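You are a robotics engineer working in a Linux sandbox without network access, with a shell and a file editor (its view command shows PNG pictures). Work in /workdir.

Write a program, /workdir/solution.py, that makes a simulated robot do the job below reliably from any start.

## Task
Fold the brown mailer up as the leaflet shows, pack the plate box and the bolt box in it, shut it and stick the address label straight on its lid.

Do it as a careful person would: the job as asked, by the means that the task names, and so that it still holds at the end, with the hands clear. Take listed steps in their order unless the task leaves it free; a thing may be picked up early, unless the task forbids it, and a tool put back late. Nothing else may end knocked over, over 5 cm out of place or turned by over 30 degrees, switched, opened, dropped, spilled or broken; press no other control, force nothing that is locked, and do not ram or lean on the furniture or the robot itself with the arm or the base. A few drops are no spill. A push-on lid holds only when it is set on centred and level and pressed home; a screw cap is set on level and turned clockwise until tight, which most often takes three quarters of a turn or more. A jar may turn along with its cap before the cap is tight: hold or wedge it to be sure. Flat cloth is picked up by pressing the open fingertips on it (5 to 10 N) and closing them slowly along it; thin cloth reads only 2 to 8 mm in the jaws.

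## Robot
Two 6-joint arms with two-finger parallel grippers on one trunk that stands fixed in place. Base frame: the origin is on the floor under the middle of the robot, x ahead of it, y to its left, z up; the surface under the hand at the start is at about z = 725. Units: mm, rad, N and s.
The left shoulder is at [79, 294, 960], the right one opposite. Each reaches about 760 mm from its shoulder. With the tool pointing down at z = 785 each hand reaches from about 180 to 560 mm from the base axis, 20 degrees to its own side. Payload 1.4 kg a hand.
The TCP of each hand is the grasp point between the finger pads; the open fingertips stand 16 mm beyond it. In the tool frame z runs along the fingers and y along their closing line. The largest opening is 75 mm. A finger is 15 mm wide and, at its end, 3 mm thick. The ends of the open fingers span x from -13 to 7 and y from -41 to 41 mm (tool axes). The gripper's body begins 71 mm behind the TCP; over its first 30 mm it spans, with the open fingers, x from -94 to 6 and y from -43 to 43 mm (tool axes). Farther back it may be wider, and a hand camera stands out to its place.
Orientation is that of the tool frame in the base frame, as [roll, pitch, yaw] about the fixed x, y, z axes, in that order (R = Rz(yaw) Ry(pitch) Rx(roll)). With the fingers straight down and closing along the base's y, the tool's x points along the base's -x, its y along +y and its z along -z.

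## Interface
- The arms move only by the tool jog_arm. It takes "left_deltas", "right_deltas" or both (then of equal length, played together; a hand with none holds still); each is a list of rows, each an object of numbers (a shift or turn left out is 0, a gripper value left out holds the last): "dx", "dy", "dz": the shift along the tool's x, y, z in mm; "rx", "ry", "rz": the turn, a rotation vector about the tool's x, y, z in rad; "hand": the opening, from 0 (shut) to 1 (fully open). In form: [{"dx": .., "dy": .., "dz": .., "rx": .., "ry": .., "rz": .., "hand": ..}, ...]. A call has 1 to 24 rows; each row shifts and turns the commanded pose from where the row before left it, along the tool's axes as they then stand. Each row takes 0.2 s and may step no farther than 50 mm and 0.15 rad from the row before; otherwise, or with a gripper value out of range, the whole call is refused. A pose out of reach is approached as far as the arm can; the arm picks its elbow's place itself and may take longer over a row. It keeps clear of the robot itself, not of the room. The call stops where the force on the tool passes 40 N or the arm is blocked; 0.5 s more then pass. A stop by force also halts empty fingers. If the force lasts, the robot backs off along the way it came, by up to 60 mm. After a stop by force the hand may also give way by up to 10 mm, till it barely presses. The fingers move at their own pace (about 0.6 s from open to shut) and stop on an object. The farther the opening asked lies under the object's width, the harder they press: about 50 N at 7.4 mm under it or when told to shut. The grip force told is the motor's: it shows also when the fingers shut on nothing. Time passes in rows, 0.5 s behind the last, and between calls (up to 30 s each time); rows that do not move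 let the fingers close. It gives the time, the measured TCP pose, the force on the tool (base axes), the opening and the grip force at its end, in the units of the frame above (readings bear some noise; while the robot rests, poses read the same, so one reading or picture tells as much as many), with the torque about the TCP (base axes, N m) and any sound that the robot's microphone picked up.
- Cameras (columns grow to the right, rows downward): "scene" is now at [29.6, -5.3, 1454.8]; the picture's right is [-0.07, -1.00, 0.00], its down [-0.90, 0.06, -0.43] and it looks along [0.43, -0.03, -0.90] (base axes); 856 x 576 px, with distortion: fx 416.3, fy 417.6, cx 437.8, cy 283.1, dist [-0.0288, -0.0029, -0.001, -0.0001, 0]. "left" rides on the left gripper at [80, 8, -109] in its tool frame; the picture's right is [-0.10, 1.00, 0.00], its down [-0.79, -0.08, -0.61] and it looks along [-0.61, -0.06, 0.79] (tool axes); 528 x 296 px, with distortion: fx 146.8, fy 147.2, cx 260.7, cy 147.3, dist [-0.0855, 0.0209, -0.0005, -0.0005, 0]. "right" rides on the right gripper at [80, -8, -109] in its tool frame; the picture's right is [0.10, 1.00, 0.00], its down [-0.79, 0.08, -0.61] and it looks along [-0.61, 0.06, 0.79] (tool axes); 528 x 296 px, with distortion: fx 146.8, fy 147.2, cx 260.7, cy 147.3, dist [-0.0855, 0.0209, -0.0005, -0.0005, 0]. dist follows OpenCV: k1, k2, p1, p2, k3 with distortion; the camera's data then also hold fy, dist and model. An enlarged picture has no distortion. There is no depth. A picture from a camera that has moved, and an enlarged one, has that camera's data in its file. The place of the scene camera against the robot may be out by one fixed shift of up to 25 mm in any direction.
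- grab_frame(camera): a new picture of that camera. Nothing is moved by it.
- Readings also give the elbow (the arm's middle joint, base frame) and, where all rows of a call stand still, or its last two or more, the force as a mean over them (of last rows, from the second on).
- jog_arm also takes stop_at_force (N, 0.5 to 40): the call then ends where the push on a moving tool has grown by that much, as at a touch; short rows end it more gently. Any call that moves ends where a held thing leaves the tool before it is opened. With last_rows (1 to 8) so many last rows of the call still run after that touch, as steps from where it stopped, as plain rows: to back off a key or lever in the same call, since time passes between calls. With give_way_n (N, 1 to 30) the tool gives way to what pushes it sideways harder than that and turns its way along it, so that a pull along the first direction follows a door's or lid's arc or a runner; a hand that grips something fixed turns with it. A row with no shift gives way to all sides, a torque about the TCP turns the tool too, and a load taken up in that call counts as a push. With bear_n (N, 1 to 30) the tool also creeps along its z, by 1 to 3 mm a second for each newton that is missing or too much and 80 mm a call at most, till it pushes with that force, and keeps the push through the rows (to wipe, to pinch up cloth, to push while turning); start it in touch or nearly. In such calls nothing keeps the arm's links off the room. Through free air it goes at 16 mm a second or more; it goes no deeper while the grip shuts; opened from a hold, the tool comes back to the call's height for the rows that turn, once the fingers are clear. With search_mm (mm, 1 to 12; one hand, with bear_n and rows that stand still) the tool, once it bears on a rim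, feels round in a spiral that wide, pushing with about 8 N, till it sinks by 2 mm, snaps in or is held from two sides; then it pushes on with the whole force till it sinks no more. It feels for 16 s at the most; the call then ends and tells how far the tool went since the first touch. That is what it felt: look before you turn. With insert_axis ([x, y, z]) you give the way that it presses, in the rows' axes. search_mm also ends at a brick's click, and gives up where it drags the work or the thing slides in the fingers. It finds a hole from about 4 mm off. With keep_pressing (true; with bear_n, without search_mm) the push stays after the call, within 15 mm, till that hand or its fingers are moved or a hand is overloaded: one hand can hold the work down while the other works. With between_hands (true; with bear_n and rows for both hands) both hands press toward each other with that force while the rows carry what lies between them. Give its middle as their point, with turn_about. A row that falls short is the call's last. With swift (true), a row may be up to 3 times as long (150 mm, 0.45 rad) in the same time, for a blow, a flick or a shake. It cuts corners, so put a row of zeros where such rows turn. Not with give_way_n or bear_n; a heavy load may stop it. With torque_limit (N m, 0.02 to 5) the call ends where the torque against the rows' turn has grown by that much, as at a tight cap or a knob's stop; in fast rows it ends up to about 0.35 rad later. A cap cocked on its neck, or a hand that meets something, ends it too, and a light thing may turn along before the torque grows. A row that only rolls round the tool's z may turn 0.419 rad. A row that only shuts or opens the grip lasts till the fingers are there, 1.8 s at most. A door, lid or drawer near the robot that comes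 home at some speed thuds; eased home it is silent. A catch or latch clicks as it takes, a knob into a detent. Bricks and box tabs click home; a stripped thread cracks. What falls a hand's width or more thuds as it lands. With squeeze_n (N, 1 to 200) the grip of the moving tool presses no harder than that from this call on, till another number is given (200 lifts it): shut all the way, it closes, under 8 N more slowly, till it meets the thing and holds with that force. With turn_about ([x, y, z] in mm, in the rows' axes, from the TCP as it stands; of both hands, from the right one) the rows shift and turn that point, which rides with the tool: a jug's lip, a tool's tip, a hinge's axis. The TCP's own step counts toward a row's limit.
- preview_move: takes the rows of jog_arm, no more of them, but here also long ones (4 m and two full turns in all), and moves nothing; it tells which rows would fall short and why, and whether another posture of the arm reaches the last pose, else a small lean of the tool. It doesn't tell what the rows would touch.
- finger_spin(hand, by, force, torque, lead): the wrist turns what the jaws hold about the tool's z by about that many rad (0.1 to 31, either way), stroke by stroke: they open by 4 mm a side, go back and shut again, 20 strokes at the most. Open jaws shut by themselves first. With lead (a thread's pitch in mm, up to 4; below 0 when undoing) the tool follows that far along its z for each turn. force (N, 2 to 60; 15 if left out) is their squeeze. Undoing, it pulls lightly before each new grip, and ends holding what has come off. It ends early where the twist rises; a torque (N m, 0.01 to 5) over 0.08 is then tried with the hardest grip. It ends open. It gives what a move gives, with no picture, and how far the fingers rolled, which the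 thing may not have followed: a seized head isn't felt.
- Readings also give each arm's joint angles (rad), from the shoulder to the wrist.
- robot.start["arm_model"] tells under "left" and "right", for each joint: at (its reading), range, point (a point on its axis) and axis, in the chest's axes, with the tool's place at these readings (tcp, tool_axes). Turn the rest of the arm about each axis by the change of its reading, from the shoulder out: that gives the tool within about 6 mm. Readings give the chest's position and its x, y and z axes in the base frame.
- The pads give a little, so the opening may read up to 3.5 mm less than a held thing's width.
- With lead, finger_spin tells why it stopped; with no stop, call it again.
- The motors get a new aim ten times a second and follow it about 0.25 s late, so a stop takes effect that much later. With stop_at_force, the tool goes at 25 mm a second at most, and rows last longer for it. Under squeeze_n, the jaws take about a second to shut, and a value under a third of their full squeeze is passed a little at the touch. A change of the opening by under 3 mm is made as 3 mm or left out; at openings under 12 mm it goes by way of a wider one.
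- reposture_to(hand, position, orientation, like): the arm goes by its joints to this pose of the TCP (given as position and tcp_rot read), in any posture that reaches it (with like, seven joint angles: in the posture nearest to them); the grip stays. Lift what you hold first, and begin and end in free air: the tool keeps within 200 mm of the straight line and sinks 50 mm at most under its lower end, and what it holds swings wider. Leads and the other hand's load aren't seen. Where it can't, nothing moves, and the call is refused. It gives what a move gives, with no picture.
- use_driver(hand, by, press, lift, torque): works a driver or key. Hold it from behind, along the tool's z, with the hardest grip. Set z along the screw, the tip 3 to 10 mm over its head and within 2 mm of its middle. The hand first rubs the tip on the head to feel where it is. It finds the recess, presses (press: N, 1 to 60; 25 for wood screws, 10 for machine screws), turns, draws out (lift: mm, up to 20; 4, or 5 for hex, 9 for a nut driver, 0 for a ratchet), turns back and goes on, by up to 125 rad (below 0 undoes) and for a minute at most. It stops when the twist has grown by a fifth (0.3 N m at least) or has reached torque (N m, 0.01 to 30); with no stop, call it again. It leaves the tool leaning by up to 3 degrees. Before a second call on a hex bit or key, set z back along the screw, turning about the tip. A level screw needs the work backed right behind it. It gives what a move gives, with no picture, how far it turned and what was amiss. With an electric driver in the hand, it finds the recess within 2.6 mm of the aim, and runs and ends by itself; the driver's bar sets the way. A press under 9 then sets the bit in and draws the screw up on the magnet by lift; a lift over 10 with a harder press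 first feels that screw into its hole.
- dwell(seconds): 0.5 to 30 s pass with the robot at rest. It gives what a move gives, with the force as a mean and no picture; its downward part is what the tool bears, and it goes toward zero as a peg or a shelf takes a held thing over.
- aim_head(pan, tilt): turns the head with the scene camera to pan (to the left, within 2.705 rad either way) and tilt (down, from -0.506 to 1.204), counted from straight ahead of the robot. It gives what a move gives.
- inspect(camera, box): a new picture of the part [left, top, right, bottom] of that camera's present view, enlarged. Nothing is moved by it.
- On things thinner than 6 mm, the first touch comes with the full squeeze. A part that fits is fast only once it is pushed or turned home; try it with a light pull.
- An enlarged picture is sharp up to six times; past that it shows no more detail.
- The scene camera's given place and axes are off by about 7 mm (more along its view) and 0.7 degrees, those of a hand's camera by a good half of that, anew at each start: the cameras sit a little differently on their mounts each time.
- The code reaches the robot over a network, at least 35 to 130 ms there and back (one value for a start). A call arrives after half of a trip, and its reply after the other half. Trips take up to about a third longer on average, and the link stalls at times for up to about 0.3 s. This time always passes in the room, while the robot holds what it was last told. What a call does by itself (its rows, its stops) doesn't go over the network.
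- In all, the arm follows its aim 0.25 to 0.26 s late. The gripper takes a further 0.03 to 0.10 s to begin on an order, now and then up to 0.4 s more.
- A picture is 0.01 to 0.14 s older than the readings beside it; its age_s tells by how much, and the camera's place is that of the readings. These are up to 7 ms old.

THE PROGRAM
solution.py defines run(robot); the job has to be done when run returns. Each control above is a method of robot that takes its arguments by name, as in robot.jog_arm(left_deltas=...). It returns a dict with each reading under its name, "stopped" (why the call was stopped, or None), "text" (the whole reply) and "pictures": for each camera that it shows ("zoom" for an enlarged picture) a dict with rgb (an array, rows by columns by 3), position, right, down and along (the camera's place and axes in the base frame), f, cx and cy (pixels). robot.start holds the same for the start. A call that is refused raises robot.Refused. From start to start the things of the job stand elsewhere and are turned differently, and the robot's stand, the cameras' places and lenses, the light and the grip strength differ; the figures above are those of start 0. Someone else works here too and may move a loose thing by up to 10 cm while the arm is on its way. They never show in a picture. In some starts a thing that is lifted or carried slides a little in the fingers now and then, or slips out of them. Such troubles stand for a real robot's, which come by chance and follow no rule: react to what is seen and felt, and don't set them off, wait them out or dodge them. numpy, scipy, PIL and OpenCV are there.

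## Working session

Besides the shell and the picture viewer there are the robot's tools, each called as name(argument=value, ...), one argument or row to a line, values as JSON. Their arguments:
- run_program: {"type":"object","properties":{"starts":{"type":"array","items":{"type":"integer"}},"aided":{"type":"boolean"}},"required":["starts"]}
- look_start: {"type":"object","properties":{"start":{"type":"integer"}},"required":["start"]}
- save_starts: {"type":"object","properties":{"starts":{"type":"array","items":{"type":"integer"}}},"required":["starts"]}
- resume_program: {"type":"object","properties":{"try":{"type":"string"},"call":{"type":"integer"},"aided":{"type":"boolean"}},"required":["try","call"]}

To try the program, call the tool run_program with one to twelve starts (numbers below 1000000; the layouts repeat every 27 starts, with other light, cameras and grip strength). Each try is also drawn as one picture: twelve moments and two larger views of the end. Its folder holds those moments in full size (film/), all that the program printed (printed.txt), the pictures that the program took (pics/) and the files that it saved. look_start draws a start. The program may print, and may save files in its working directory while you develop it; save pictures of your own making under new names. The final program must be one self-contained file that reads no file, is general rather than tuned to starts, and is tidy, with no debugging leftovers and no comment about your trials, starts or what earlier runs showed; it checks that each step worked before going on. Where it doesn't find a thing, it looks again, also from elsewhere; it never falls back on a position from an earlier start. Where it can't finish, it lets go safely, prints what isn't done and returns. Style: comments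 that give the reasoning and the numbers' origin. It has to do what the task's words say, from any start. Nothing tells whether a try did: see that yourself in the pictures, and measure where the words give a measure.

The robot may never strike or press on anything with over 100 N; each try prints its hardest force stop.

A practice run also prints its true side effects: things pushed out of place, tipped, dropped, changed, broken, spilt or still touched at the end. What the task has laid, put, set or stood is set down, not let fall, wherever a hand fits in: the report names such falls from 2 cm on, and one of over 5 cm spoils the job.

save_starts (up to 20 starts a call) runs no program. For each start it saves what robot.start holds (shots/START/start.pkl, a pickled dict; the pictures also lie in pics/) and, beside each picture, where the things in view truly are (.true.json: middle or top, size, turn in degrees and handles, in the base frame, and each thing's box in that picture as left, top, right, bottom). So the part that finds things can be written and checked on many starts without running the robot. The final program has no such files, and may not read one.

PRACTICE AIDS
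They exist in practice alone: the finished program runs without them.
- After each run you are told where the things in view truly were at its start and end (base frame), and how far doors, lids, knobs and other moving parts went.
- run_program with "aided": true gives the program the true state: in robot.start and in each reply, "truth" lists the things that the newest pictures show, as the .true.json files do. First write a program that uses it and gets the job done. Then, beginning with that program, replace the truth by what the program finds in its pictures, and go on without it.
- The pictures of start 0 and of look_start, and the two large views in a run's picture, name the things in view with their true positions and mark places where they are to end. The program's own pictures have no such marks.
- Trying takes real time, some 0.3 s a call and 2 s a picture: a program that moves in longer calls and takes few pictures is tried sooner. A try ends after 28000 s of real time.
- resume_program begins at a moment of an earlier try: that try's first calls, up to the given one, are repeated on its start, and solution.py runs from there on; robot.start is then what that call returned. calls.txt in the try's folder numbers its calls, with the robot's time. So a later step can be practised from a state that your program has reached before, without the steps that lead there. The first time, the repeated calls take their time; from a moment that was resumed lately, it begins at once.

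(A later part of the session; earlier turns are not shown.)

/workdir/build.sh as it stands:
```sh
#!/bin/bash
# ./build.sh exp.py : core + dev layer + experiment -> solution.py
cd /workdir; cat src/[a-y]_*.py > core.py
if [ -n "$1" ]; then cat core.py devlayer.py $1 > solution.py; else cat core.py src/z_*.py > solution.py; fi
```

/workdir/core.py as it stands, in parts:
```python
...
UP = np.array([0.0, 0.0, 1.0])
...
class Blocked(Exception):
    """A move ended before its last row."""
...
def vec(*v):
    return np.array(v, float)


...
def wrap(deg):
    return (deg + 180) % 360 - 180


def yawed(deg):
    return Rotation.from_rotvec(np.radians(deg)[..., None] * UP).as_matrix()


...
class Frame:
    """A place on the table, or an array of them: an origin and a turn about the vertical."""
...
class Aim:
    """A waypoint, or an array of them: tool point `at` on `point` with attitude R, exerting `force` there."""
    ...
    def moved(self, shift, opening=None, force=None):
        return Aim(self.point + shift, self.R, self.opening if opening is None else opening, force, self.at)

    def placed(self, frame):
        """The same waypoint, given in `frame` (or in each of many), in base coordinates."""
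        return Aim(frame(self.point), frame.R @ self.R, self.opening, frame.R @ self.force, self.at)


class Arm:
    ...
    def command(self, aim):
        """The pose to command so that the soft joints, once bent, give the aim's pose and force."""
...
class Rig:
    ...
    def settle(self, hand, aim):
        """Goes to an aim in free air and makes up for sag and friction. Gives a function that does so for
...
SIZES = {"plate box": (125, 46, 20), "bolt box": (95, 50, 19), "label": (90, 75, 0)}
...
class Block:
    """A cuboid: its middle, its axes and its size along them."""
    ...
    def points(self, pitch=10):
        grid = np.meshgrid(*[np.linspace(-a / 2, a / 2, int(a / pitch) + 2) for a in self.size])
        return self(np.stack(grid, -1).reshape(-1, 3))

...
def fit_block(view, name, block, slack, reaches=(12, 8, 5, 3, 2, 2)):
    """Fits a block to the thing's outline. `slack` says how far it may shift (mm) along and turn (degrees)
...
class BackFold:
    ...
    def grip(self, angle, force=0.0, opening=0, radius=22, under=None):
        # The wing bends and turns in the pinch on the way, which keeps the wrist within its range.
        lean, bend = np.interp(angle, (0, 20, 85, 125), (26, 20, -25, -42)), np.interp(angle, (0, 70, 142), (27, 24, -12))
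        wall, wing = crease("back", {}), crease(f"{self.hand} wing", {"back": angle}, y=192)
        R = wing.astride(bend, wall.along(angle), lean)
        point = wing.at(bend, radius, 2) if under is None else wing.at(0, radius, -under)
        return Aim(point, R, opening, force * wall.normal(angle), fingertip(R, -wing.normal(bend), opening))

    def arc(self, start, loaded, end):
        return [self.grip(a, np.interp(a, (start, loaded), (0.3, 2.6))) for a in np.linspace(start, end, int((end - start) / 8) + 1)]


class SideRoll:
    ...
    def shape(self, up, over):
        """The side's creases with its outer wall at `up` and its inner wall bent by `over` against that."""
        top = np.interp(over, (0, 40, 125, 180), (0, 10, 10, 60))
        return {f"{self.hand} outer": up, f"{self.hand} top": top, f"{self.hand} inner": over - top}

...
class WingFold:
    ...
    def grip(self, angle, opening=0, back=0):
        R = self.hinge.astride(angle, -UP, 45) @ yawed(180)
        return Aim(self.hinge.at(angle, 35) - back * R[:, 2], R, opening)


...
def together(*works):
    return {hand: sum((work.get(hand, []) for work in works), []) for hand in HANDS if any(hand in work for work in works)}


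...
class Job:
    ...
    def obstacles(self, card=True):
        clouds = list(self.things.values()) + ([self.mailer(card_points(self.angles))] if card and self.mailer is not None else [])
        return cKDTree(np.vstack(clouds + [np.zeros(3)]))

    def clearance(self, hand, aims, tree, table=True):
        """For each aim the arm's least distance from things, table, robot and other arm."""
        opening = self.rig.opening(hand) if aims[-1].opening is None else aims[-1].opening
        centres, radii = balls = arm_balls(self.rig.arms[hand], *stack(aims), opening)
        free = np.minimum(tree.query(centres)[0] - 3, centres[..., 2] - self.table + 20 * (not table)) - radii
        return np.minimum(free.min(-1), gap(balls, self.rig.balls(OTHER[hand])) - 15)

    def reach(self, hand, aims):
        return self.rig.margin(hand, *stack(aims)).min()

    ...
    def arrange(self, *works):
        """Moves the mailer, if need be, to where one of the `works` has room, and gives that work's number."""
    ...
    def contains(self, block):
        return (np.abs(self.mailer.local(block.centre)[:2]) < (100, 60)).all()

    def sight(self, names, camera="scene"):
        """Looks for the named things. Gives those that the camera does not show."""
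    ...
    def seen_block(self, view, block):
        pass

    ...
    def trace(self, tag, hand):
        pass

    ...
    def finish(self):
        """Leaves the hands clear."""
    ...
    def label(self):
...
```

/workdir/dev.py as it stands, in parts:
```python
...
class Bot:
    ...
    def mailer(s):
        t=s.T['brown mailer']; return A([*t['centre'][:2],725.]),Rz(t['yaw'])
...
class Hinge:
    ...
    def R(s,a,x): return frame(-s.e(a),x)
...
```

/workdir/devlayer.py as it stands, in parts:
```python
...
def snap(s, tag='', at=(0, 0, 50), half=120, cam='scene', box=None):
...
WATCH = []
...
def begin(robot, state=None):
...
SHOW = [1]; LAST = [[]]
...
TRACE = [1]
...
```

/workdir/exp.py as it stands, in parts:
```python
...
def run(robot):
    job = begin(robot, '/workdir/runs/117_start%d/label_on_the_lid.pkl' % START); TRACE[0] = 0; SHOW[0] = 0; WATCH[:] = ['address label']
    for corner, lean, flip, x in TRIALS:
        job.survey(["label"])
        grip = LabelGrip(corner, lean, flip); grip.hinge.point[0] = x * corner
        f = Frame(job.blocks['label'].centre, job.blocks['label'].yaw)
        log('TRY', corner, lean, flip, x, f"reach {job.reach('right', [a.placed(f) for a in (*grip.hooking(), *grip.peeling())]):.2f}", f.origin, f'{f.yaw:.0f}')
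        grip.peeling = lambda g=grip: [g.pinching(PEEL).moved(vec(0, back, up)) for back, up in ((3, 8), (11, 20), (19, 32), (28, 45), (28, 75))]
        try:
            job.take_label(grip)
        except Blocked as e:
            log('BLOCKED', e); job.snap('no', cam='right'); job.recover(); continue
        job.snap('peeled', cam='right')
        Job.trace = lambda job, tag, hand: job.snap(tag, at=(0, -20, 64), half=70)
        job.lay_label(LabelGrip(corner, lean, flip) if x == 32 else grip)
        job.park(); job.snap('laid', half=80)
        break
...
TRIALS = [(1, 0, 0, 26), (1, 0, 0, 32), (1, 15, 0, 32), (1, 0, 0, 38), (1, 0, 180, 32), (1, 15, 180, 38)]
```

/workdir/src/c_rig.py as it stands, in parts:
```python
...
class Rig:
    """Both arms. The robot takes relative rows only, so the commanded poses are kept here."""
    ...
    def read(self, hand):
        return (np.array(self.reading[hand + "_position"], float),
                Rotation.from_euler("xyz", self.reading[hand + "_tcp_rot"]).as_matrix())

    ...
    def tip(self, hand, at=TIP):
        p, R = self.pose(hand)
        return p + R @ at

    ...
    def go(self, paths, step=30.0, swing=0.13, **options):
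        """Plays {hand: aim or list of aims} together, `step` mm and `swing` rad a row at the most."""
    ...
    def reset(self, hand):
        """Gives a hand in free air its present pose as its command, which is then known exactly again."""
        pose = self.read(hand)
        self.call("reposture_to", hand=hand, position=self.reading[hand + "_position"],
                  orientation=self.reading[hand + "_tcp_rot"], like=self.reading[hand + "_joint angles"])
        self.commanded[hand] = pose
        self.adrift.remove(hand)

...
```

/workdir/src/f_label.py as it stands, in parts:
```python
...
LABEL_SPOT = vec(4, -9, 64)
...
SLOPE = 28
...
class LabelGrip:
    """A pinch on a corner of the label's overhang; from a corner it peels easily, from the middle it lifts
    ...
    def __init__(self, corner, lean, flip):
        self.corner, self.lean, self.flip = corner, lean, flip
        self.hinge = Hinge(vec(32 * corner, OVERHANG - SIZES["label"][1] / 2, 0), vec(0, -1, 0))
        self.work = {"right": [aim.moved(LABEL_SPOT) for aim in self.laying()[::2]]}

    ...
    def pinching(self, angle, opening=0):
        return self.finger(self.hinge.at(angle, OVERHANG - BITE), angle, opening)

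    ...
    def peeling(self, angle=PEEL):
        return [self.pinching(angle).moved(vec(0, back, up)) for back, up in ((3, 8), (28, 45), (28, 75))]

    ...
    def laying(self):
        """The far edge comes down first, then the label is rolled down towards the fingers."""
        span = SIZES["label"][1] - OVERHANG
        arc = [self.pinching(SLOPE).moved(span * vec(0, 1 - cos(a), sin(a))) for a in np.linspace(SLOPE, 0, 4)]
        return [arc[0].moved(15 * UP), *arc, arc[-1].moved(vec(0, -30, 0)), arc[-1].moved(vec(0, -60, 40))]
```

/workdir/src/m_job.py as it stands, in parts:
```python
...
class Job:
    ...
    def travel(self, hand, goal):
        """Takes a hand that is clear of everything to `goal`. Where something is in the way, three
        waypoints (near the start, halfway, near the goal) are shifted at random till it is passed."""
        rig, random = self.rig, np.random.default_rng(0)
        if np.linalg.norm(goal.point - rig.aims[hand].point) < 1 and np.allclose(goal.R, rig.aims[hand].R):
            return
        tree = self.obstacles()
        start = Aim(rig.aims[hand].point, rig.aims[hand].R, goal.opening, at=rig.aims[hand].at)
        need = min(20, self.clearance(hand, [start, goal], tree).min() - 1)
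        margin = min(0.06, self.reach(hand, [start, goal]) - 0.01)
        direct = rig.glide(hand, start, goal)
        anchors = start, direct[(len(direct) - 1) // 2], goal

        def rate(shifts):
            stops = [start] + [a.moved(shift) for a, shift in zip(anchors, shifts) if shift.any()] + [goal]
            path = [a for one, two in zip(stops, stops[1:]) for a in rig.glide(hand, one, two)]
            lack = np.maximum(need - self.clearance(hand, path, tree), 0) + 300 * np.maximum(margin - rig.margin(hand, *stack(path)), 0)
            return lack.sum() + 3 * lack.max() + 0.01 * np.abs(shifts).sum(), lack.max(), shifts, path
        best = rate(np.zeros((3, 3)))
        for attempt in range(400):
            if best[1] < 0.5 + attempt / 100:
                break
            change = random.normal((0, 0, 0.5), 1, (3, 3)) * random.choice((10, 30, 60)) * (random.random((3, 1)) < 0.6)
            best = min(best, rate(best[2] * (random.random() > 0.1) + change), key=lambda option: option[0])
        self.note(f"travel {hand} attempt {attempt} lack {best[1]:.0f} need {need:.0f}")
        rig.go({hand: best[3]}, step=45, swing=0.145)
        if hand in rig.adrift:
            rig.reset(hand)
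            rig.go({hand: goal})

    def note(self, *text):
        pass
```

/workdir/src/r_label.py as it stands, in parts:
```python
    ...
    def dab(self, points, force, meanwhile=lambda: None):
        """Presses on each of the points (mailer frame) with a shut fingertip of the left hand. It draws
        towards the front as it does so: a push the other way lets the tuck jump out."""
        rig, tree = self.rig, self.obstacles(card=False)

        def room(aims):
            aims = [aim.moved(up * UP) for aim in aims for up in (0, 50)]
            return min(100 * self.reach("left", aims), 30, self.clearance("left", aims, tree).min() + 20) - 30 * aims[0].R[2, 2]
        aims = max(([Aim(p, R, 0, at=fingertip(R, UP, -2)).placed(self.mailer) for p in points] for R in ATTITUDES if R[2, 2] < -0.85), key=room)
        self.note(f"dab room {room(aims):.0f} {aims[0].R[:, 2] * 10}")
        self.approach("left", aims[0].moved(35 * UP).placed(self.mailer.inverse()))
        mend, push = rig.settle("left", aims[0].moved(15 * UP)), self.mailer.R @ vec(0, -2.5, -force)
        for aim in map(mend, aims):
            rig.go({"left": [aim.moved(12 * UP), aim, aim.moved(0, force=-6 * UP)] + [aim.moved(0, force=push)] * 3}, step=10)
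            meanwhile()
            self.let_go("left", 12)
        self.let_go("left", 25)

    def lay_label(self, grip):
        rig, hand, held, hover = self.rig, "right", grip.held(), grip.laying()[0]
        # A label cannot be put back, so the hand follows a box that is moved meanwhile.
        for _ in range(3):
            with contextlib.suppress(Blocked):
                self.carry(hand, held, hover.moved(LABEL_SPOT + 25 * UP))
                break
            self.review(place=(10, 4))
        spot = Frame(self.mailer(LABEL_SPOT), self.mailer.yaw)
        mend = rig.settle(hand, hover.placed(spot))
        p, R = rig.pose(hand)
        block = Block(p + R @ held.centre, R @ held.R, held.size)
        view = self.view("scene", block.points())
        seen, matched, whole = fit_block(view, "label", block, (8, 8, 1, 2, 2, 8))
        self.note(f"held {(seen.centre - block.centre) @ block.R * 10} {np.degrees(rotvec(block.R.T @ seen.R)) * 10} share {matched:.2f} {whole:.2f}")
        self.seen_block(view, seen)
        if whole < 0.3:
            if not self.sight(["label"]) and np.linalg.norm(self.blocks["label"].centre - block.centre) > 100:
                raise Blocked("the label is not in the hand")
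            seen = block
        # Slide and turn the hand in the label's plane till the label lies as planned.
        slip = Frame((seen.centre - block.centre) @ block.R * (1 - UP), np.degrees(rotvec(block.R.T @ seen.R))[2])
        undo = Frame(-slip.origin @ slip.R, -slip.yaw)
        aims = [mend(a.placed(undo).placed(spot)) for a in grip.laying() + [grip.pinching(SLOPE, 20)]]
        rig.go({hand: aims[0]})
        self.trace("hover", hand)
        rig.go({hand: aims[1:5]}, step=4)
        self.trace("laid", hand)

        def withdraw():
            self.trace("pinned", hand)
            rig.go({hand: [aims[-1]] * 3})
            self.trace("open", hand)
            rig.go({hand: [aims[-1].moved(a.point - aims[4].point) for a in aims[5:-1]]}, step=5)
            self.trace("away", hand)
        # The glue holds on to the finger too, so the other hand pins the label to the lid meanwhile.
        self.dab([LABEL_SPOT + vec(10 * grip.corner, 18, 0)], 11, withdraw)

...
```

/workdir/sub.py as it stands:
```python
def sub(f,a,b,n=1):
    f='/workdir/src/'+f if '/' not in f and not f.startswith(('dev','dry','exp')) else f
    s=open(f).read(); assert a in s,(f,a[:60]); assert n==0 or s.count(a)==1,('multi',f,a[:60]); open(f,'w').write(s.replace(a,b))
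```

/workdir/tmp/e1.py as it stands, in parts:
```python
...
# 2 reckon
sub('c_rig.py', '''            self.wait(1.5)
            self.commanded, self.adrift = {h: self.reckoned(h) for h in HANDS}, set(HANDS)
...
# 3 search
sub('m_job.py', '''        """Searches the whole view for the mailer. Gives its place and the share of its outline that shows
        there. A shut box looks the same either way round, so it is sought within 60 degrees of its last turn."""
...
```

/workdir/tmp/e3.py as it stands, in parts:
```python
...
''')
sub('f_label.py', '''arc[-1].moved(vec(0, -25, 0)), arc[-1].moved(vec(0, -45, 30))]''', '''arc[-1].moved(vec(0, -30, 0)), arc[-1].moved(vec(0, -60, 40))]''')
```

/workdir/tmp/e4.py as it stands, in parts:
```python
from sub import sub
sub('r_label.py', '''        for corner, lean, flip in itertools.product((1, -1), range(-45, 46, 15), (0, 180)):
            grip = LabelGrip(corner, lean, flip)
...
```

```bash
cd /workdir && python3 - <<'EOF'
from sub import sub
sub('f_label.py', 'arc[-1].moved(vec(0, -30, 0)), arc[-1].moved(vec(0, -60, 40))]', 'arc[-1].moved(vec(0, -28, 0)), arc[-1].moved(vec(0, -42, 50))]')
sub('exp.py', "    for corner, lean, flip, x in TRIALS:\n", "    job.arrange(together(*[LabelGrip(*t[:3]).work for t in TRIALS]))\n    for corner, lean, flip, x in TRIALS:\n")
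EOF
./build.sh exp.py; python3 dry.py 17 'TRY|dab|WARN|BLOCK|CRASH|Error|arrange' 2>&1 | tail
```

```text
WARN travel:1506 left margin 0.10 cmd 0.08 gap 103
WARN travel:1506 right margin 0.10 cmd 0.04 gap 419
   arranged [455.  27.] -66 worth [26.]
TRY 1 0 0 26 reach 0.67 [ 544. -386.  800.] -126
   dab room 59 [  1.  -2. -10.]
WARN dab:2377 left margin 0.60 cmd 0.56 gap -7
WARN withdraw:2413 right margin 0.64 cmd 0.66 gap -15
WARN withdraw:2415 right margin 0.39 cmd 0.40 gap -12
WARN travel:1506 left margin 0.10 cmd 0.08 gap 69
WARN travel:1506 right margin 0.10 cmd 0.04 gap 320
```

```bash
cd /workdir && python3 - <<'EOF'
from sub import sub
sub('r_label.py', '''        rig, tree = self.rig, self.obstacles(card=False)

        def room(aims):
            aims = [aim.moved(up * UP) for aim in aims for up in (0, 50)]
            return min(100 * self.reach("left", aims), 30, self.clearance("left", aims, tree).min() + 20) - 30 * aims[0].R[2, 2]
''', '''        rig, tree, push = self.rig, self.obstacles(card=False), self.mailer.R @ vec(0, -2.5, -force)

        def room(aims):
            # The robot keeps the commanded poses apart, too.
            pressed = Aim(*rig.arms["left"].command(aims[0].moved(0, force=push)), 0, at=np.zeros(3))
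            aims = [aim.moved(up * UP) for aim in aims for up in (0, 50)] + [pressed]
            return min(100 * self.reach("left", aims), 30, 2 * self.clearance("left", aims, tree).min() + 20) - 30 * aims[0].R[2, 2]
''')
sub('r_label.py', '''        mend, push = rig.settle("left", aims[0].moved(15 * UP)), self.mailer.R @ vec(0, -2.5, -force)
''', '''        mend = rig.settle("left", aims[0].moved(15 * UP))
''')
EOF
./build.sh exp.py; python3 dry.py 17 'TRY|dab|WARN|BLOCK|CRASH|Error|arrange' 2>&1 | tail -6
```

```text
   arranged [455.  27.] -66 worth [26.]
TRY 1 0 0 26 reach 0.67 [ 544. -386.  800.] -126
   dab room 57 [  1.  -2. -10.]
WARN withdraw:2415 right margin 0.64 cmd 0.66 gap 15
WARN travel:1506 left margin 0.10 cmd 0.08 gap 90
WARN travel:1506 right margin 0.10 cmd 0.04 gap 320
```

resume_program(
  try="117_start17",
  call=681,
  aided=true,
)

```text
start 17: the program ran to its end; ended at 1577 s after 77 calls; force stops 1, the hardest at 40 N; side effects: none; picture: runs/121_start17/film.png
truly, at the start (base frame, mm): brown mailer middle [379.0, 53.0, 726.0], turned -71.0 degrees; plate box middle [469.0, 461.0, 735.0], turned -67.0 degrees; brown mailer inside top [382.0, 54.0, 728.0], turned -71.0 degrees; bolt box middle [589.0, 329.0, 734.0], turned -70.0 degrees; address label middle [538.0, -384.0, 800.0], turned -126.0 degrees; brown mailer front wall middle [291.0, 23.0, 726.0], turned to 0.0 degrees (shut 90.0, open 0.0); brown mailer right front ear middle [335.0, -102.0, 726.0], turned to -0.0 degrees (shut 90.0, open 0.0); brown mailer right outer wall middle [424.0, -80.0, 726.0], turned to 0.0 degrees (shut 90.0, open 0.0); brown mailer right wall top middle [435.0, -113.0, 726.0], turned to 0.0 degrees (shut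 90.0, open 0.0); brown mailer left front ear middle [249.0, 148.0, 726.0], turned to -0.0 degrees (shut 90.0, open 0.0); brown mailer right inner wall middle [446.0, -145.0, 726.0], turned to 0.0 degrees (shut 90.0, open 0.0); brown mailer back wall middle [467.0, 83.0, 726.0], turned to -0.0 degrees (shut 90.0, open 0.0); brown mailer left outer wall middle [333.0, 185.0, 726.0], turned to 0.0 degrees (shut 90.0, open 0.0); brown mailer right back ear middle [508.0, -43.0, 726.0], turned to 0.0 degrees (shut 90.0, open 0.0); brown mailer left wall top middle [322.0, 218.0, 726.0], turned to 0.0 degrees (shut 90.0, open 0.0); brown mailer left back ear middle [422.0, 208.0, 726.0], turned to 0.0 degrees (shut 90.0, open 0.0)
truly, at the end (base frame, mm): brown mailer middle [467.0, 26.0, 726.0], turned -63.0 degrees; plate box middle [493.0, 53.0, 738.0], turned 118.0 degrees; brown mailer inside top [471.0, 28.0, 728.0], turned -63.0 degrees; bolt box middle [458.0, 3.0, 737.0], turned -63.0 degrees; address label middle [467.0, 24.0, 789.0], turned -73.0 degrees; label feeder middle [574.0, -411.0, 762.0], turned -126.0 degrees; brown mailer left wall top middle [419.0, 119.0, 791.0], turned to 71.6 degrees (shut 90.0, open 0.0); brown mailer left outer wall middle [417.0, 122.0, 758.0], turned to 89.8 degrees (shut 90.0, open 0.0); brown mailer left back ear middle [448.0, 134.0, 756.0], turned to 89.6 degrees (shut 90.0, open 0.0); brown mailer left inner wall middle [420.0, 116.0, 761.0], turned to 107.4 degrees (shut 90.0, open 0.0); brown mailer left lid wing middle [422.0, 112.0, 764.0], turned to 89.1 degrees (shut 90.0, open 0.0); brown mailer left front ear middle [388.0, 103.0, 757.0], turned to 89.6 degrees (shut 90.0, open 0.0); brown mailer right front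 ear middle [485.0, -83.0, 757.0], turned to 89.5 degrees (shut 90.0, open 0.0); brown mailer right wall top middle [515.0, -68.0, 790.0], turned to 87.0 degrees (shut 90.0, open 0.0); brown mailer right outer wall middle [517.0, -71.0, 758.0], turned to 89.6 degrees (shut 90.0, open 0.0); brown mailer right lid wing middle [512.0, -61.0, 764.0], turned to 89.1 degrees (shut 90.0, open 0.0)
truly, parts that move: brown mailer front wall turns from 90 (shut) to 0 (open) degrees: 0 at the start, 0 to 134.2 on the way, 89.2 at the end; brown mailer right front ear turns from 90 (shut) to 0 (open) degrees: -0 at the start, -0.5 to 155.7 on the way, 89.5 at the end; brown mailer right outer wall turns from 90 (shut) to 0 (open) degrees: 0 at the start, 0 to 90.5 on the way, 89.6 at the end; brown mailer right wall top turns from 90 (shut) to 0 (open) degrees: 0 at the start, -0.1 to 87.6 on the way, 87 at the end; brown mailer left front ear turns from 90 (shut) to 0 (open) degrees: -0 at the start, -0.5 to 155.2 on the way, 89.6 at the end; brown mailer right inner wall turns from 90 (shut) to 0 (open) degrees: 0 at the start, 0 to 131.2 on the way, 92.3 at the end; brown mailer back wall turns from 90 (shut) to 0 (open) degrees: -0 at the start, -0 to 91.2 on the way, 91.2 at the end; brown mailer left outer wall turns from 90 (shut) to 0 (open) degrees: 0 at the start, -0.1 to 91 on the way, 89.8 at the end
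```

```bash
cd /workdir && cut -c1-170 runs/121_start17/verbose.txt | grep -v -E "settle|travel" | head -90; ls runs/121_start17
```

```text
 arrange from [428 26] -73 worth [-15] to [455 27] -66 worth 26
 route cost 8 space 60
 slide 4 of 4 left 25 [-75 38] [ 0 0 -10] right 20 [75 -36] [0 5 -9]
 approach 0.87
 approach 0.78
1470s draw:1733 l e[-0 -0 0] F[-1 -1 9] w0/43 
1471s draw:1733 l e[0 -0 -1] F[-1 -1 15] w0/44 
1474s draw:1733 r e[-7 -4 4] F[-0 0 9] w0/39 
1475s draw:1733 r e[-0 -2 -1] F[2 -0 11] w0/40 
1477s draw:1745 l e[-3 -8 -1] F[-3 -7 13] w0/44 r e[-9 -19 2] F[-2 -8 14] w0/40 
1478s draw:1745 l e[5 15 -1] F[-4 -5 13] w0/43 r e[8 24 3] F[-1 -3 6] w0/40 | M[467 26 726]-63
1481s draw:1745 l e[4 3 0] F[4 6 14] w0/44 r e[0 5 1] F[3 3 12] w0/40 
 slid miss [-4 3 -0] bias [-2 1 0] miss [-5 -1 -0] bias [-2 -0 0]
1483s draw:1753 l e[-2 -1 -6] F[-2 -2 -1] w0/44 r e[-7 -1 1] F[-0 -1 -1] w0/40 
 look share 0.83 moved [8 14] 3.7
 true/seen Lbe=90/90 Lfe=90/91 Linner=107/92! Louter=90/90 Ltop=72/88! Lwing=89/85 Rfe=90/91 Router=90/90 Rtop=87/88 Rwing=89/86 | err [4 -1] 0.7
 arranged [471 25] -62 worth [26]
TRY 1 0 0 26 reach 0.67 [544 -386 800] -126
 hover [-12 -48 4] -0.1 share 0.81 0.75
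1502s take_label:2350 r e[-12 0 -2] F[-2 -3 1] w75/0 
1504s take_label:2352 r e[-8 -0 -3] F[-0 -1 1] w0/58 
1505s take_label:2355 r e[-11 -2 -11] F[1 0 -4] w0/58 
 peel lag [ 3 -3 -10]
1507s take_label:2355 r e[-17 -6 -23] F[1 1 -8] w0/58 
 peel lag [ 4 -11 -22]
1509s take_label:2359 r e[-10 1 -1] F[0 -0 0] w20/0 
BLOCKED the label does not peel
SNAP 0 1509s no: Lbe=90 Louter=90 Ltop=72 Rbe=90 Rfe=90 Rinner=92 Router=90 Rtop=87 Rwing=89 | [467.0, 26.0, 726.0] yaw -63 tilt 0 | addre [400 -118 86] -63.0 t0
1512s recover:2446 r e[-7 -1 -7] F[0 0 -1] w34/0 
TRY 1 0 0 32 reach 0.69 [544 -386 800] -126
 hover [-14 -49 3] 0.0 share 0.89 0.82
1525s take_label:2350 r e[-12 1 -2] F[-3 -3 1] w75/0 
1527s take_label:2352 r e[-10 -1 -2] F[-1 -0 1] w0/58 
1528s take_label:2355 r e[-13 -2 -8] F[0 -0 -0] w0/57 
 peel lag [3 -3 -7]
1530s take_label:2355 r e[-18 -5 -11] F[-2 -2 -1] w0/56 
 peel lag [3 -9 -9]
1531s take_label:2355 r e[-12 2 -5] F[-0 -0 0] w0/56 
 peel lag [-0 -1 -4]
1533s take_label:2355 r e[-11 2 -3] F[-1 -1 1] w0/56 
 peel lag [0 0 -2]
1535s take_label:2355 r e[-10 2 -10] F[-1 1 -1] w0/56 
 peel lag [1 1 -9]
SNAP 1 1535s peeled: Lbe=90 Linner=107 Louter=90 Ltop=72 Rfe=90 Rinner=92 Router=90 Rtop=87 Rwing=89 | [467.0, 26.0, 726.0] yaw -63 tilt 0 | addre [411 -113 130] -61.0 t7
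 approach 0.85
 held [-27 -62 -6] [-73 21 110] share 0.58 0.48
1544s lay_label:2408 r e[-8 2 9] F[1 -1 -1] w0/56 
SNAP 2 1544s hover: Ltop=72 Lwing=89 Rbe=90 Rfe=90 Rinner=92 Router=90 Rtop=87 Rwing=89 back=91 front=89 lid=91 | [467.0, 26.0, 726.0] yaw -63 tilt 0 | addre [4 -1 89] -7
1548s lay_label:2410 r e[-9 4 11] F[1 -1 1] w0/56 
SNAP 3 1548s laid: Ltop=72 Lwing=89 Rbe=90 Rfe=90 Rinner=92 Router=90 Rtop=87 Rwing=89 back=91 front=89 lid=91 | [467.0, 26.0, 726.0] yaw -63 tilt 0 | addre [1 -0 68] -10
 dab room 57 [2 -4 -9]
 approach 0.85
1560s dab:2379 l e[-3 -1 -1] F[0 3 11] w0/44 
SNAP 4 1560s pinned: Ltop=72 Lwing=89 Rbe=90 Rfe=90 Rinner=92 Router=90 Rtop=87 Rwing=89 back=91 front=89 lid=91 | [467.0, 26.0, 726.0] yaw -63 tilt 0 | addre [1 -0 68] -
1561s withdraw:2415 r e[-10 2 7] F[0 -1 0] w20/0 
SNAP 5 1561s open: Ltop=72 Lwing=89 Rbe=90 Rfe=90 Rinner=92 Router=90 Rtop=87 Rwing=89 back=91 front=89 lid=91 | [467.0, 26.0, 726.0] yaw -63 tilt 0 | addre [1 -0 66] -10
1565s withdraw:2417 r e[-8 4 6] F[-1 1 -2] w20/0 
SNAP 6 1565s away: Ltop=72 Lwing=89 Rbe=90 Rfe=90 Rinner=92 Router=90 Rtop=87 Rwing=89 back=91 front=89 lid=91 | [467.0, 26.0, 726.0] yaw -63 tilt 0 | addre [2 -1 63] -10
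1567s let_go:1568 l e[-4 -1 -8] F[0 -0 -1] w0/43 
1568s let_go:1568 l e[-2 -0 -6] F[-1 -0 -0] w0/44 
SNAP 7 1577s laid: Lbe=90 Lfe=90 Linner=107 Louter=90 Ltop=72 Lwing=89 Rfe=90 Router=90 Rtop=87 Rwing=89 | [467.0, 26.0, 726.0] yaw -63 tilt 0 | addre [2 -1 63] -10.0 t2
END real 215s cpu 8s sim 1577s calls 77
calls.txt
film
film.png
log.txt
look01.pkl
pics
printed.txt
solution.py
strip0.jpg
verbose.txt
```

View /workdir/runs/121_start17/strip0.jpg

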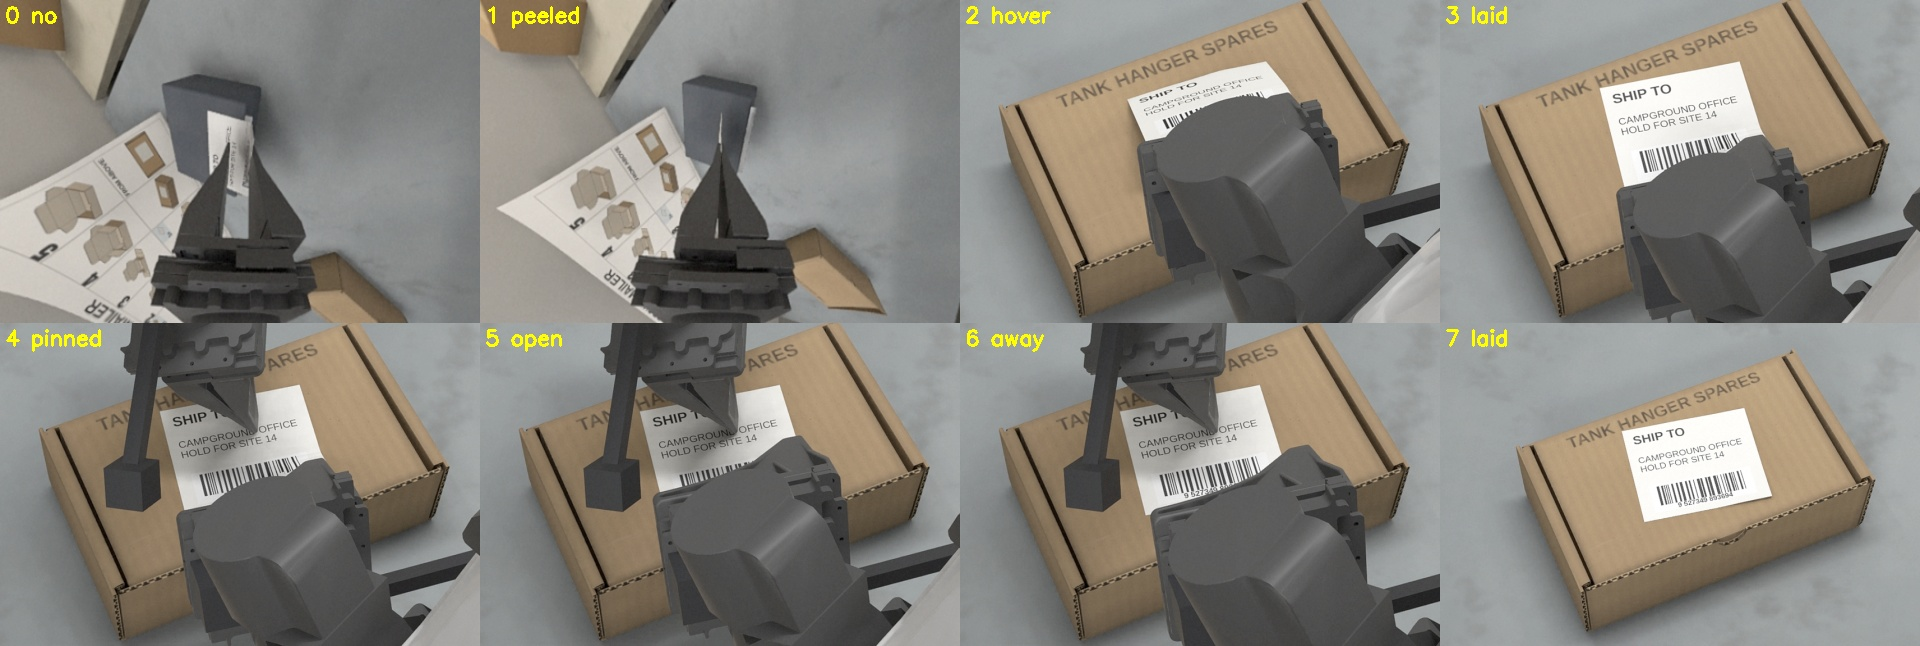

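```bash
cd /workdir && grep -E "settle|travel|SNAP [23]" runs/121_start17/verbose.txt | cut -c1-120 | head -40; grep "SNAP 2" runs/121_start17/verbose.txt | rev | cut -c1-50 | rev; ls runs/121_start17/pics | tail -22; sed -n '/^def fit_block/,/^def /p' src/e_things.py; sed -n '/^class Block/,/^def /p' src/e_things.py
```

```text
 travel left attempt 0 lack 0 need 20
1464s travel:1506 l e[-1 -2 3] F[0 -0 0] w0/44 | back=91 front=89 Lbe=90 Lfe=90 Linner=107 Lwing=89 Louter=90 Ltop=72 li
 travel right attempt 0 lack 0 need 20
1468s travel:1506 r e[-7 -0 8] F[0 1 0] w0/40 
 travel left attempt 0 lack 0 need 20
1487s travel:1506 l e[1 1 -1] F[0 1 1] w0/43 
 travel right attempt 0 lack 0 need 20
1491s travel:1506 r e[-5 4 -1] F[1 0 -0] w0/40 
 travel right attempt 0 lack 0 need 10
1495s travel:1506 r e[-10 -1 -1] F[-1 -3 -1] w75/0 
1496s settle:516 r e[-9 1 -1] F[0 -1 0] w75/0 
1497s settle:516 r e[-9 2 -1] F[-0 -0 -1] w75/0 
1498s settle:516 r e[-9 3 -1] F[0 1 -0] w75/0 
 travel right attempt 0 lack 0 need 20
1514s travel:1506 r e[-4 3 -0] F[1 1 1] w34/0 
 travel right attempt 0 lack 0 need 10
1518s travel:1506 r e[-11 -1 -0] F[-1 -2 0] w75/0 
1518s settle:516 r e[-11 -0 -0] F[-0 -1 -1] w75/0 
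1519s settle:516 r e[-12 2 -0] F[-2 -3 0] w75/0 
1520s settle:516 r e[-12 3 -0] F[-0 -0 1] w75/0 
1521s settle:516 r e[-11 2 -2] F[-1 -1 0] w75/0 
 travel right attempt 4 lack 0 need 20
1540s travel:1506 r e[-6 4 10] F[-0 0 2] w0/57 
1541s settle:516 r e[-9 3 9] F[1 -1 1] w0/56 
1542s settle:516 r e[-11 3 10] F[0 -0 1] w0/57 
1542s settle:516 r e[-12 3 10] F[-0 1 0] w0/57 
1543s settle:516 r e[-12 3 10] F[-0 -0 1] w0/56 
SNAP 2 1544s hover: Ltop=72 Lwing=89 Rbe=90 Rfe=90 Rinner=92 Router=90 Rtop=87 Rwing=89 back=91 front=89 lid=91 | [467.0
SNAP 3 1548s laid: Ltop=72 Lwing=89 Rbe=90 Rfe=90 Rinner=92 Router=90 Rtop=87 Rwing=89 back=91 front=89 lid=91 | [467.0,
 travel left attempt 0 lack 0 need 20
1553s travel:1506 l e[-3 1 1] F[-2 -1 0] w0/43 
1554s settle:516 l e[-1 2 3] F[1 -1 0] w0/43 
1555s settle:516 l e[-2 2 1] F[-1 -1 -0] w0/43 
1556s settle:516 l e[-1 3 1] F[2 2 -0] w0/43 
1556s settle:516 l e[-1 1 -0] F[-0 -1 0] w0/43 
 travel left attempt 0 lack 0 need 19
1573s travel:1506 l e[2 2 0] F[1 2 1] w0/43 
 travel right attempt 0 lack 0 need 20
1577s travel:1506 r e[-6 2 -4] F[1 -0 -1] w20/0 
793_right.json
793_right.png
795_scene.json
795_scene.png
800_zoom.json
800_zoom.png
802_scene.json
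802_scene.png
803_zoom.json
803_zoom.png
805_zoom.json
805_zoom.png
807_scene.json
807_scene.png
813_zoom.json
813_zoom.png
815_zoom.json
815_zoom.png
817_zoom.json
817_zoom.png
822_zoom.json
822_zoom.png
def fit_block(view, name, block, slack, reaches=(12, 8, 5, 3, 2, 2)):
    """Fits a block to the thing's outline. `slack` says how far it may shift (mm) along and turn (degrees)
    about its own axes, `reaches` how far edges are sought (mm). Returns the block, the share of the shown
    outline that was found, and the share of the whole outline that is."""
    # Blur makes a bright outline look wider; that is the seventh unknown, in pixels.
    image, prior, moved = tint(view, name), np.r_[slack, 0.7] + 1e-4, np.zeros(7)
    for reach in reaches:
        points, pixels, normals, _ = block.rim(view)
        if len(points) < 12:
            return block, 0.0, 0.0
        slope = view.gradient(points, normals)
        scale = np.linalg.norm(slope, axis=1)
        reach = int(max(reach * np.median(scale), 3))
        offset, height = peaks(-view.profiles(image, pixels, normals, reach) / 0.12, reach)
        noise = np.hypot(0.4, 0.5 * scale)
        rows = np.c_[slope @ block.R, np.radians(np.cross(points - block.centre, slope) @ block.R), 0 * scale + 1] / noise[:, None]
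        errors, step = (offset - moved[6]) / noise, np.zeros(7)
        for spread in np.linspace(reach / np.median(noise) / 2, 1.5, 5):
            weight = 0.25 * (height > 1) / (1 + ((errors - rows @ step) / spread) ** 2) ** 2
            step = np.linalg.solve((rows.T * weight) @ rows + np.diag(prior ** -2.0), (rows.T * weight) @ errors - moved / prior ** 2)
        moved += step
        block = Block(block(step[:3]), block.R @ turn(np.radians(step[3:6])), block.size)
    found = (height > 1) & (np.abs(errors) < 3)
    return block, found.mean(), found.sum() * 3 / (2 * block.size.sum())


def locate_thing(view, name, floor, size=None):
class Block:
    """A cuboid: its middle, its axes and its size along them."""

    def __init__(self, centre, R, size):
        self.centre, self.R, self.size = np.asarray(centre, float), R, np.asarray(size, float)

    def __call__(self, *p):
        return self.centre + np.asarray(p[0] if len(p) == 1 else p, float) @ self.R.T

    @property
    def yaw(self):
        return np.degrees(np.arctan2(self.R[1, 0], self.R[0, 0]))

    def points(self, pitch=10):
        grid = np.meshgrid(*[np.linspace(-a / 2, a / 2, int(a / pitch) + 2) for a in self.size])
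        return self(np.stack(grid, -1).reshape(-1, 3))

    def rim(self, view):
        """Points on the outline as the view shows it: places, pixels, outward normals, the edges' numbers."""
        eye, rows = (view.eye - self.centre) @ self.R, []
        for number, (a, signs) in enumerate(itertools.product(range(3), itertools.product((-1, 1), repeat=2))):
            middle = np.insert(signs, a, 0) * self.size / 2
            facing = np.delete(np.insert(signs, a, 0) * (eye - middle) > 0, a)
            if facing[0] != facing[1]:
                way = np.eye(3)[a]
                rows += [(*(middle + t * way), *way, number) for t in np.arange(3 - self.size[a] / 2, self.size[a] / 2 - 2, 3)]
        rows = np.array(rows)
        rows = rows[view.shows(self(rows[:, :3]))]
        points = self(rows[:, :3])
        pixels = view.project(points)
        normals = unit(view.project(points + rows[:, 3:6] @ self.R.T) - pixels + 1e-9)[:, ::-1] * (1, -1)
        normals *= np.sign(((pixels - view.project(self.centre)) * normals).sum(1, keepdims=True))
        return points, pixels, normals, rows[:, 6].astype(int)


def tint(view, name):bash: rev: command not found
bash: rev: command not found
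```

```bash
cd /workdir && ls runs/121_start17/pics | grep png | tr '\n' ' '; for s in 0 9 19 22 1 17; do ls runs/117_start$s/strip*.jpg | tail -1; done; python3 - <<'EOF'
import cv2, numpy as np
a=cv2.imread('/workdir/runs/121_start17/pics/800_zoom.png'); b=cv2.imread('/workdir/runs/121_start17/pics/795_scene.png')
a=cv2.resize(a,(int(a.shape[1]*576/a.shape[0]),576)); cv2.imwrite('/workdir/tmp/a.png',np.hstack([a,b]))
EOF
```

```text
745_zoom.png 746_scene.png 747_zoom.png 749_scene.png 751_scene.png 762_zoom.png 763_scene.png 764_zoom.png 769_right.png 775_right.png 778_scene.png 779_zoom.png 785_right.png 793_right.png 795_scene.png 800_zoom.png 802_scene.png 803_zoom.png 805_zoom.png 807_scene.png 813_zoom.png 815_zoom.png 817_zoom.png 822_zoom.png runs/117_start0/strip2.jpg
runs/117_start9/strip2.jpg
runs/117_start19/strip2.jpg
runs/117_start22/strip2.jpg
runs/117_start1/strip2.jpg
runs/117_start17/strip2.jpg
```

View /workdir/tmp/a.png

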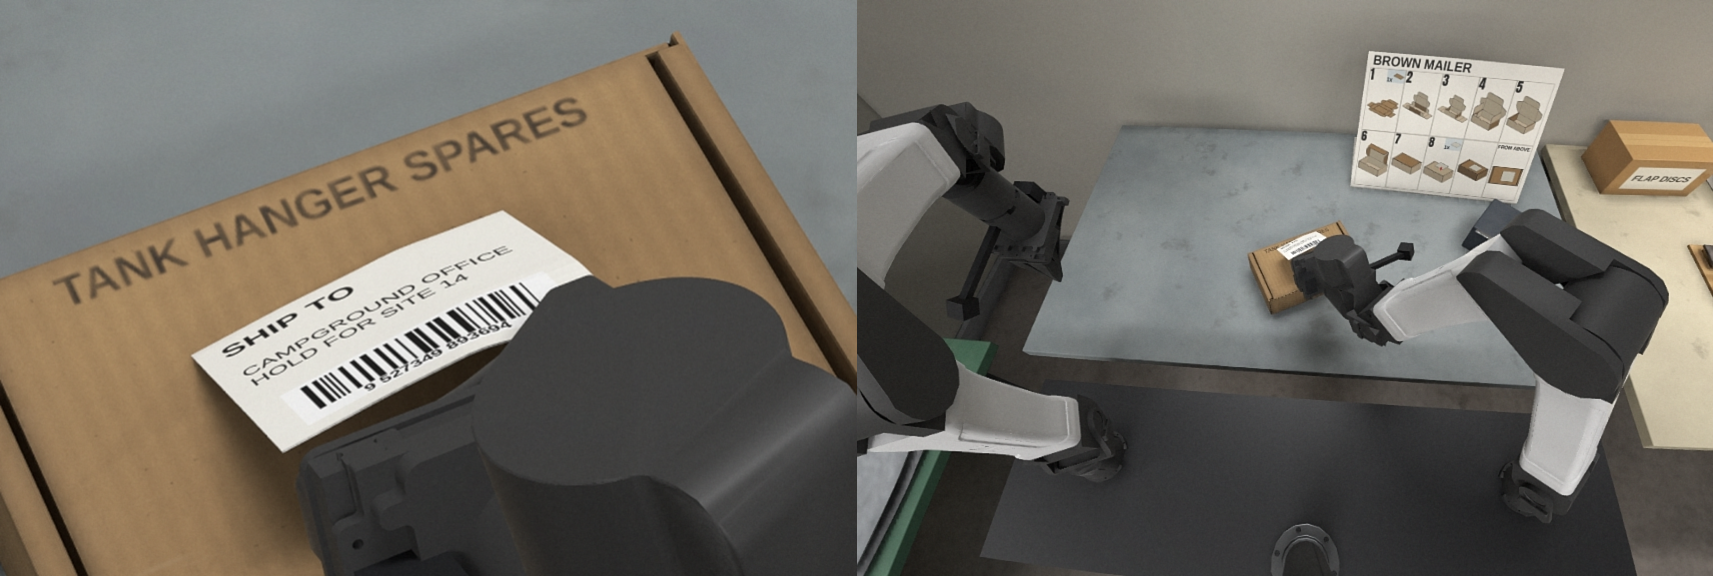

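```bash
cd /workdir && cat > tmp/e5.py <<'EOF'
from sub import sub
s = open('src/r_label.py').read()
a = s.index('        spot = Frame(self.mailer(LABEL_SPOT), self.mailer.yaw)\n        mend'); b = s.index('        def withdraw():')
s = s[:a] + '''        spot = Frame(self.mailer(LABEL_SPOT), self.mailer.yaw)
        mend = rig.settle(hand, hover.placed(spot))
        # In the air the label sags too much to be measured. Its far part can rest on the lid without sticking.
        strip = Block(spot(0, 22, 0), spot.R, SIZES["label"] - vec(0, 44, 0))
        for tries_left in (3, 2, 1, 0):
            aims = [mend(aim.placed(spot)) for aim in grip.laying() + [grip.pinching(SLOPE, 20)]]
            rig.go({hand: aims[:4]}, step=4)
            view = self.view("scene", strip.points())
            seen, _, whole = fit_block(view, "label", strip, (8, 8, 0, 0, 0, 6))
            shift, spin = seen(0, -22, 0) - strip(0, -22, 0), wrap(seen.yaw - strip.yaw)
            self.note(f"rests {shift @ spot.R * 10} {spin:.1f} share {whole:.2f}")
            self.seen_block(view, seen)
            self.trace("rests", hand)
            if whole < 0.25 and not self.sight(["label"]) and not self.contains(self.blocks["label"]):
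                raise Blocked("the label is not in the hand")
            if whole < 0.25 or not tries_left or abs(spin) < 1.5 and np.linalg.norm(shift) < 8:
                break
            rig.go({hand: aims[2::-1]}, step=4)
            spot = Frame(spot.origin - shift, spot.yaw - spin)
        rig.go({hand: aims[4]}, step=4)
        self.trace("laid", hand)

''' + s[b:]
open('src/r_label.py', 'w').write(s)
sub('f_label.py', 'vec(32 * corner,', 'vec(37 * corner,')
sub('f_label.py', '((3, 8), (28, 45), (28, 75))', '((3, 8), (15, 26), (28, 45), (28, 75))')
sub('m_job.py', '''        if hand in rig.adrift:
''', '''        # In free air a hand whose command is known comes within 4 mm of its aim.
        if hand in rig.adrift or np.linalg.norm(rig.tip(hand, goal.at) - goal.point) > 8:
            self.note(f"reset {hand}")
''')
sub('c_rig.py', 'self.adrift.remove(hand)', 'self.adrift.discard(hand)')
EOF
PYTHONPATH=. python3 tmp/e5.py
cat > exp.py <<'EOF'
@guarded
def run(robot):
    job = begin(robot, '/workdir/runs/117_start%d/label_on_the_lid.pkl' % START); TRACE[0] = 0; SHOW[0] = 1; WATCH[:] = ['address label']; ONLY[0] = 'lid$'
    Job.trace = lambda job, tag, hand: job.snap(tag, at=(0, -20, 64), half=70) if tag in ('rests', 'laid', 'away') else None
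    _settle = Rig.settle
    def settle(rig, hand, aim):
        mend = _settle(rig, hand, aim)
        if sys._getframe(1).f_code.co_name != 'lay_label': return mend
        c = job.mailer(LABEL_SPOT); Q = yawed(5.0)
        return lambda a: mend(Aim(c + Q @ (a.point - c), Q @ a.R, a.opening, a.force, a.at))
    Rig.settle = settle
    job.label()
    job.finish(); job.snap('done', half=80)
START = 17
EOF
./build.sh exp.py; python3 dry.py 17 'TRY|dab|WARN|BLOCK|CRASH|Error|arrange|grip' 2>&1 | tail
```

```text
dry ok 43 calls 113 s; cpu 4.1
   label grips 14:1/15/180 14:1/15/0 14:-1/0/0 14:1/0/0 13:1/30/0 13:1/0/180
   arranged [428.  26.] -73 worth [ 23.  13. -77. -11.  22.  21. -47.  -6.  20.  11.  21.]
   grip 1 15 180
   dab room 59 [  1.  -2. -10.]
WARN withdraw:2420 right margin 0.27 cmd 0.29 gap 7
WARN travel:1506 left margin 0.10 cmd 0.08 gap 86
WARN travel:1506 right margin 0.10 cmd 0.04 gap 344
   dab room 59 [  1.  -2. -10.]
WARN travel:1506 left margin 0.10 cmd 0.08 gap 291
```

```bash
cd /workdir && python3 - <<'EOF'
from sub import sub
sub('f_label.py', 'arc[-1].moved(vec(0, -42, 50))]', 'arc[-1].moved(vec(0, -48, 30))]')
sub('r_label.py', '2 * self.clearance("left", aims, tree).min() + 20)', 'self.clearance("left", aims, tree).min() + 10)')
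EOF
./build.sh exp.py; python3 dry.py 17 'dab|WARN|BLOCK|CRASH|Error' 2>&1 | tail -6
```

```text
dry ok 44 calls 112 s; cpu 4.1
   dab room 59 [  1.  -2. -10.]
WARN travel:1506 left margin 0.10 cmd 0.08 gap 94
WARN travel:1506 right margin 0.10 cmd 0.04 gap 346
   dab room 59 [  1.  -2. -10.]
WARN travel:1506 left margin 0.10 cmd 0.08 gap 291
```

resume_program(
  try="117_start17",
  call=681,
  aided=true,
)

```text
start 17: the program ran to its end; ended at 1593 s after 78 calls; force stops 0; side effects: none; picture: runs/122_start17/film.png
truly, at the start (base frame, mm): brown mailer middle [379.0, 53.0, 726.0], turned -71.0 degrees; plate box middle [469.0, 461.0, 735.0], turned -67.0 degrees; brown mailer inside top [382.0, 54.0, 728.0], turned -71.0 degrees; bolt box middle [589.0, 329.0, 734.0], turned -70.0 degrees; address label middle [538.0, -384.0, 800.0], turned -126.0 degrees; brown mailer front wall middle [291.0, 23.0, 726.0], turned to 0.0 degrees (shut 90.0, open 0.0); brown mailer right front ear middle [335.0, -102.0, 726.0], turned to -0.0 degrees (shut 90.0, open 0.0); brown mailer right outer wall middle [424.0, -80.0, 726.0], turned to 0.0 degrees (shut 90.0, open 0.0); brown mailer right wall top middle [435.0, -113.0, 726.0], turned to 0.0 degrees (shut 90.0, open 0.0); brown mailer left front ear middle [249.0, 148.0, 726.0], turned to -0.0 degrees (shut 90.0, open 0.0); brown mailer right inner wall middle [446.0, -145.0, 726.0], turned to 0.0 degrees (shut 90.0, open 0.0); brown mailer back wall middle [467.0, 83.0, 726.0], turned to -0.0 degrees (shut 90.0, open 0.0); brown mailer left outer wall middle [333.0, 185.0, 726.0], turned to 0.0 degrees (shut 90.0, open 0.0); brown mailer right back ear middle [508.0, -43.0,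 726.0], turned to 0.0 degrees (shut 90.0, open 0.0); brown mailer left wall top middle [322.0, 218.0, 726.0], turned to 0.0 degrees (shut 90.0, open 0.0); brown mailer left back ear middle [422.0, 208.0, 726.0], turned to 0.0 degrees (shut 90.0, open 0.0)
truly, at the end (base frame, mm): brown mailer middle [423.0, 27.0, 726.0], turned -73.0 degrees; address label middle [428.0, 25.0, 789.0], turned -69.0 degrees; brown mailer left wall top middle [392.0, 128.0, 791.0], turned to 71.6 degrees (shut 90.0, open 0.0); label feeder middle [574.0, -411.0, 762.0], turned -126.0 degrees; brown mailer left outer wall middle [391.0, 131.0, 758.0], turned to 89.8 degrees (shut 90.0, open 0.0); brown mailer left front ear middle [359.0, 117.0, 757.0], turned to 89.6 degrees (shut 90.0, open 0.0); brown mailer left inner wall middle [393.0, 124.0, 761.0], turned to 107.4 degrees (shut 90.0, open 0.0); brown mailer left lid wing middle [394.0, 120.0, 764.0], turned to 89.1 degrees (shut 90.0, open 0.0); brown mailer right front ear middle [421.0, -83.0, 757.0], turned to 89.5 degrees (shut 90.0, open 0.0); brown mailer right wall top middle [454.0, -73.0, 790.0], turned to 87.0 degrees (shut 90.0, open 0.0); brown mailer right outer wall middle [455.0, -77.0, 758.0], turned to 89.6 degrees (shut 90.0, open 0.0); brown mailer right inner wall middle [453.0, -70.0, 759.0], turned to 92.3 degrees (shut 90.0, open 0.0); brown mailer right lid wing middle [452.0, -66.0, 764.0], turned to 89.1 degrees (shut 90.0, open 0.0); brown mailer lid middle [423.0, 27.0, 787.0], turned to 91.0 degrees (shut 90.0, open 0.0)
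truly, parts that move: brown mailer front wall turns from 90 (shut) to 0 (open) degrees: 0 at the start, 0 to 89.4 on the way, 89.2 at the end; brown mailer right front ear turns from 90 (shut) to 0 (open) degrees: -0 at the start, -0 to 89.5 on the way, 89.5 at the end; brown mailer right outer wall turns from 90 (shut) to 0 (open) degrees: 0 at the start, 0 to 89.6 on the way, 89.6 at the end; brown mailer right wall top turns from 90 (shut) to 0 (open) degrees: 0 at the start, 0 to 87 on the way, 87 at the end; brown mailer left front ear turns from 90 (shut) to 0 (open) degrees: -0 at the start, -0 to 89.6 on the way, 89.6 at the end; brown mailer right inner wall turns from 90 (shut) to 0 (open) degrees: 0 at the start, 0 to 92.3 on the way, 92.3 at the end; brown mailer back wall turns from 90 (shut) to 0 (open) degrees: -0 at the start, -0 to 91.2 on the way, 91.2 at the end; brown mailer left outer wall turns from 90 (shut) to 0 (open) degrees: 0 at the start, 0 to 89.8 on the way, 89.8 at the end
```

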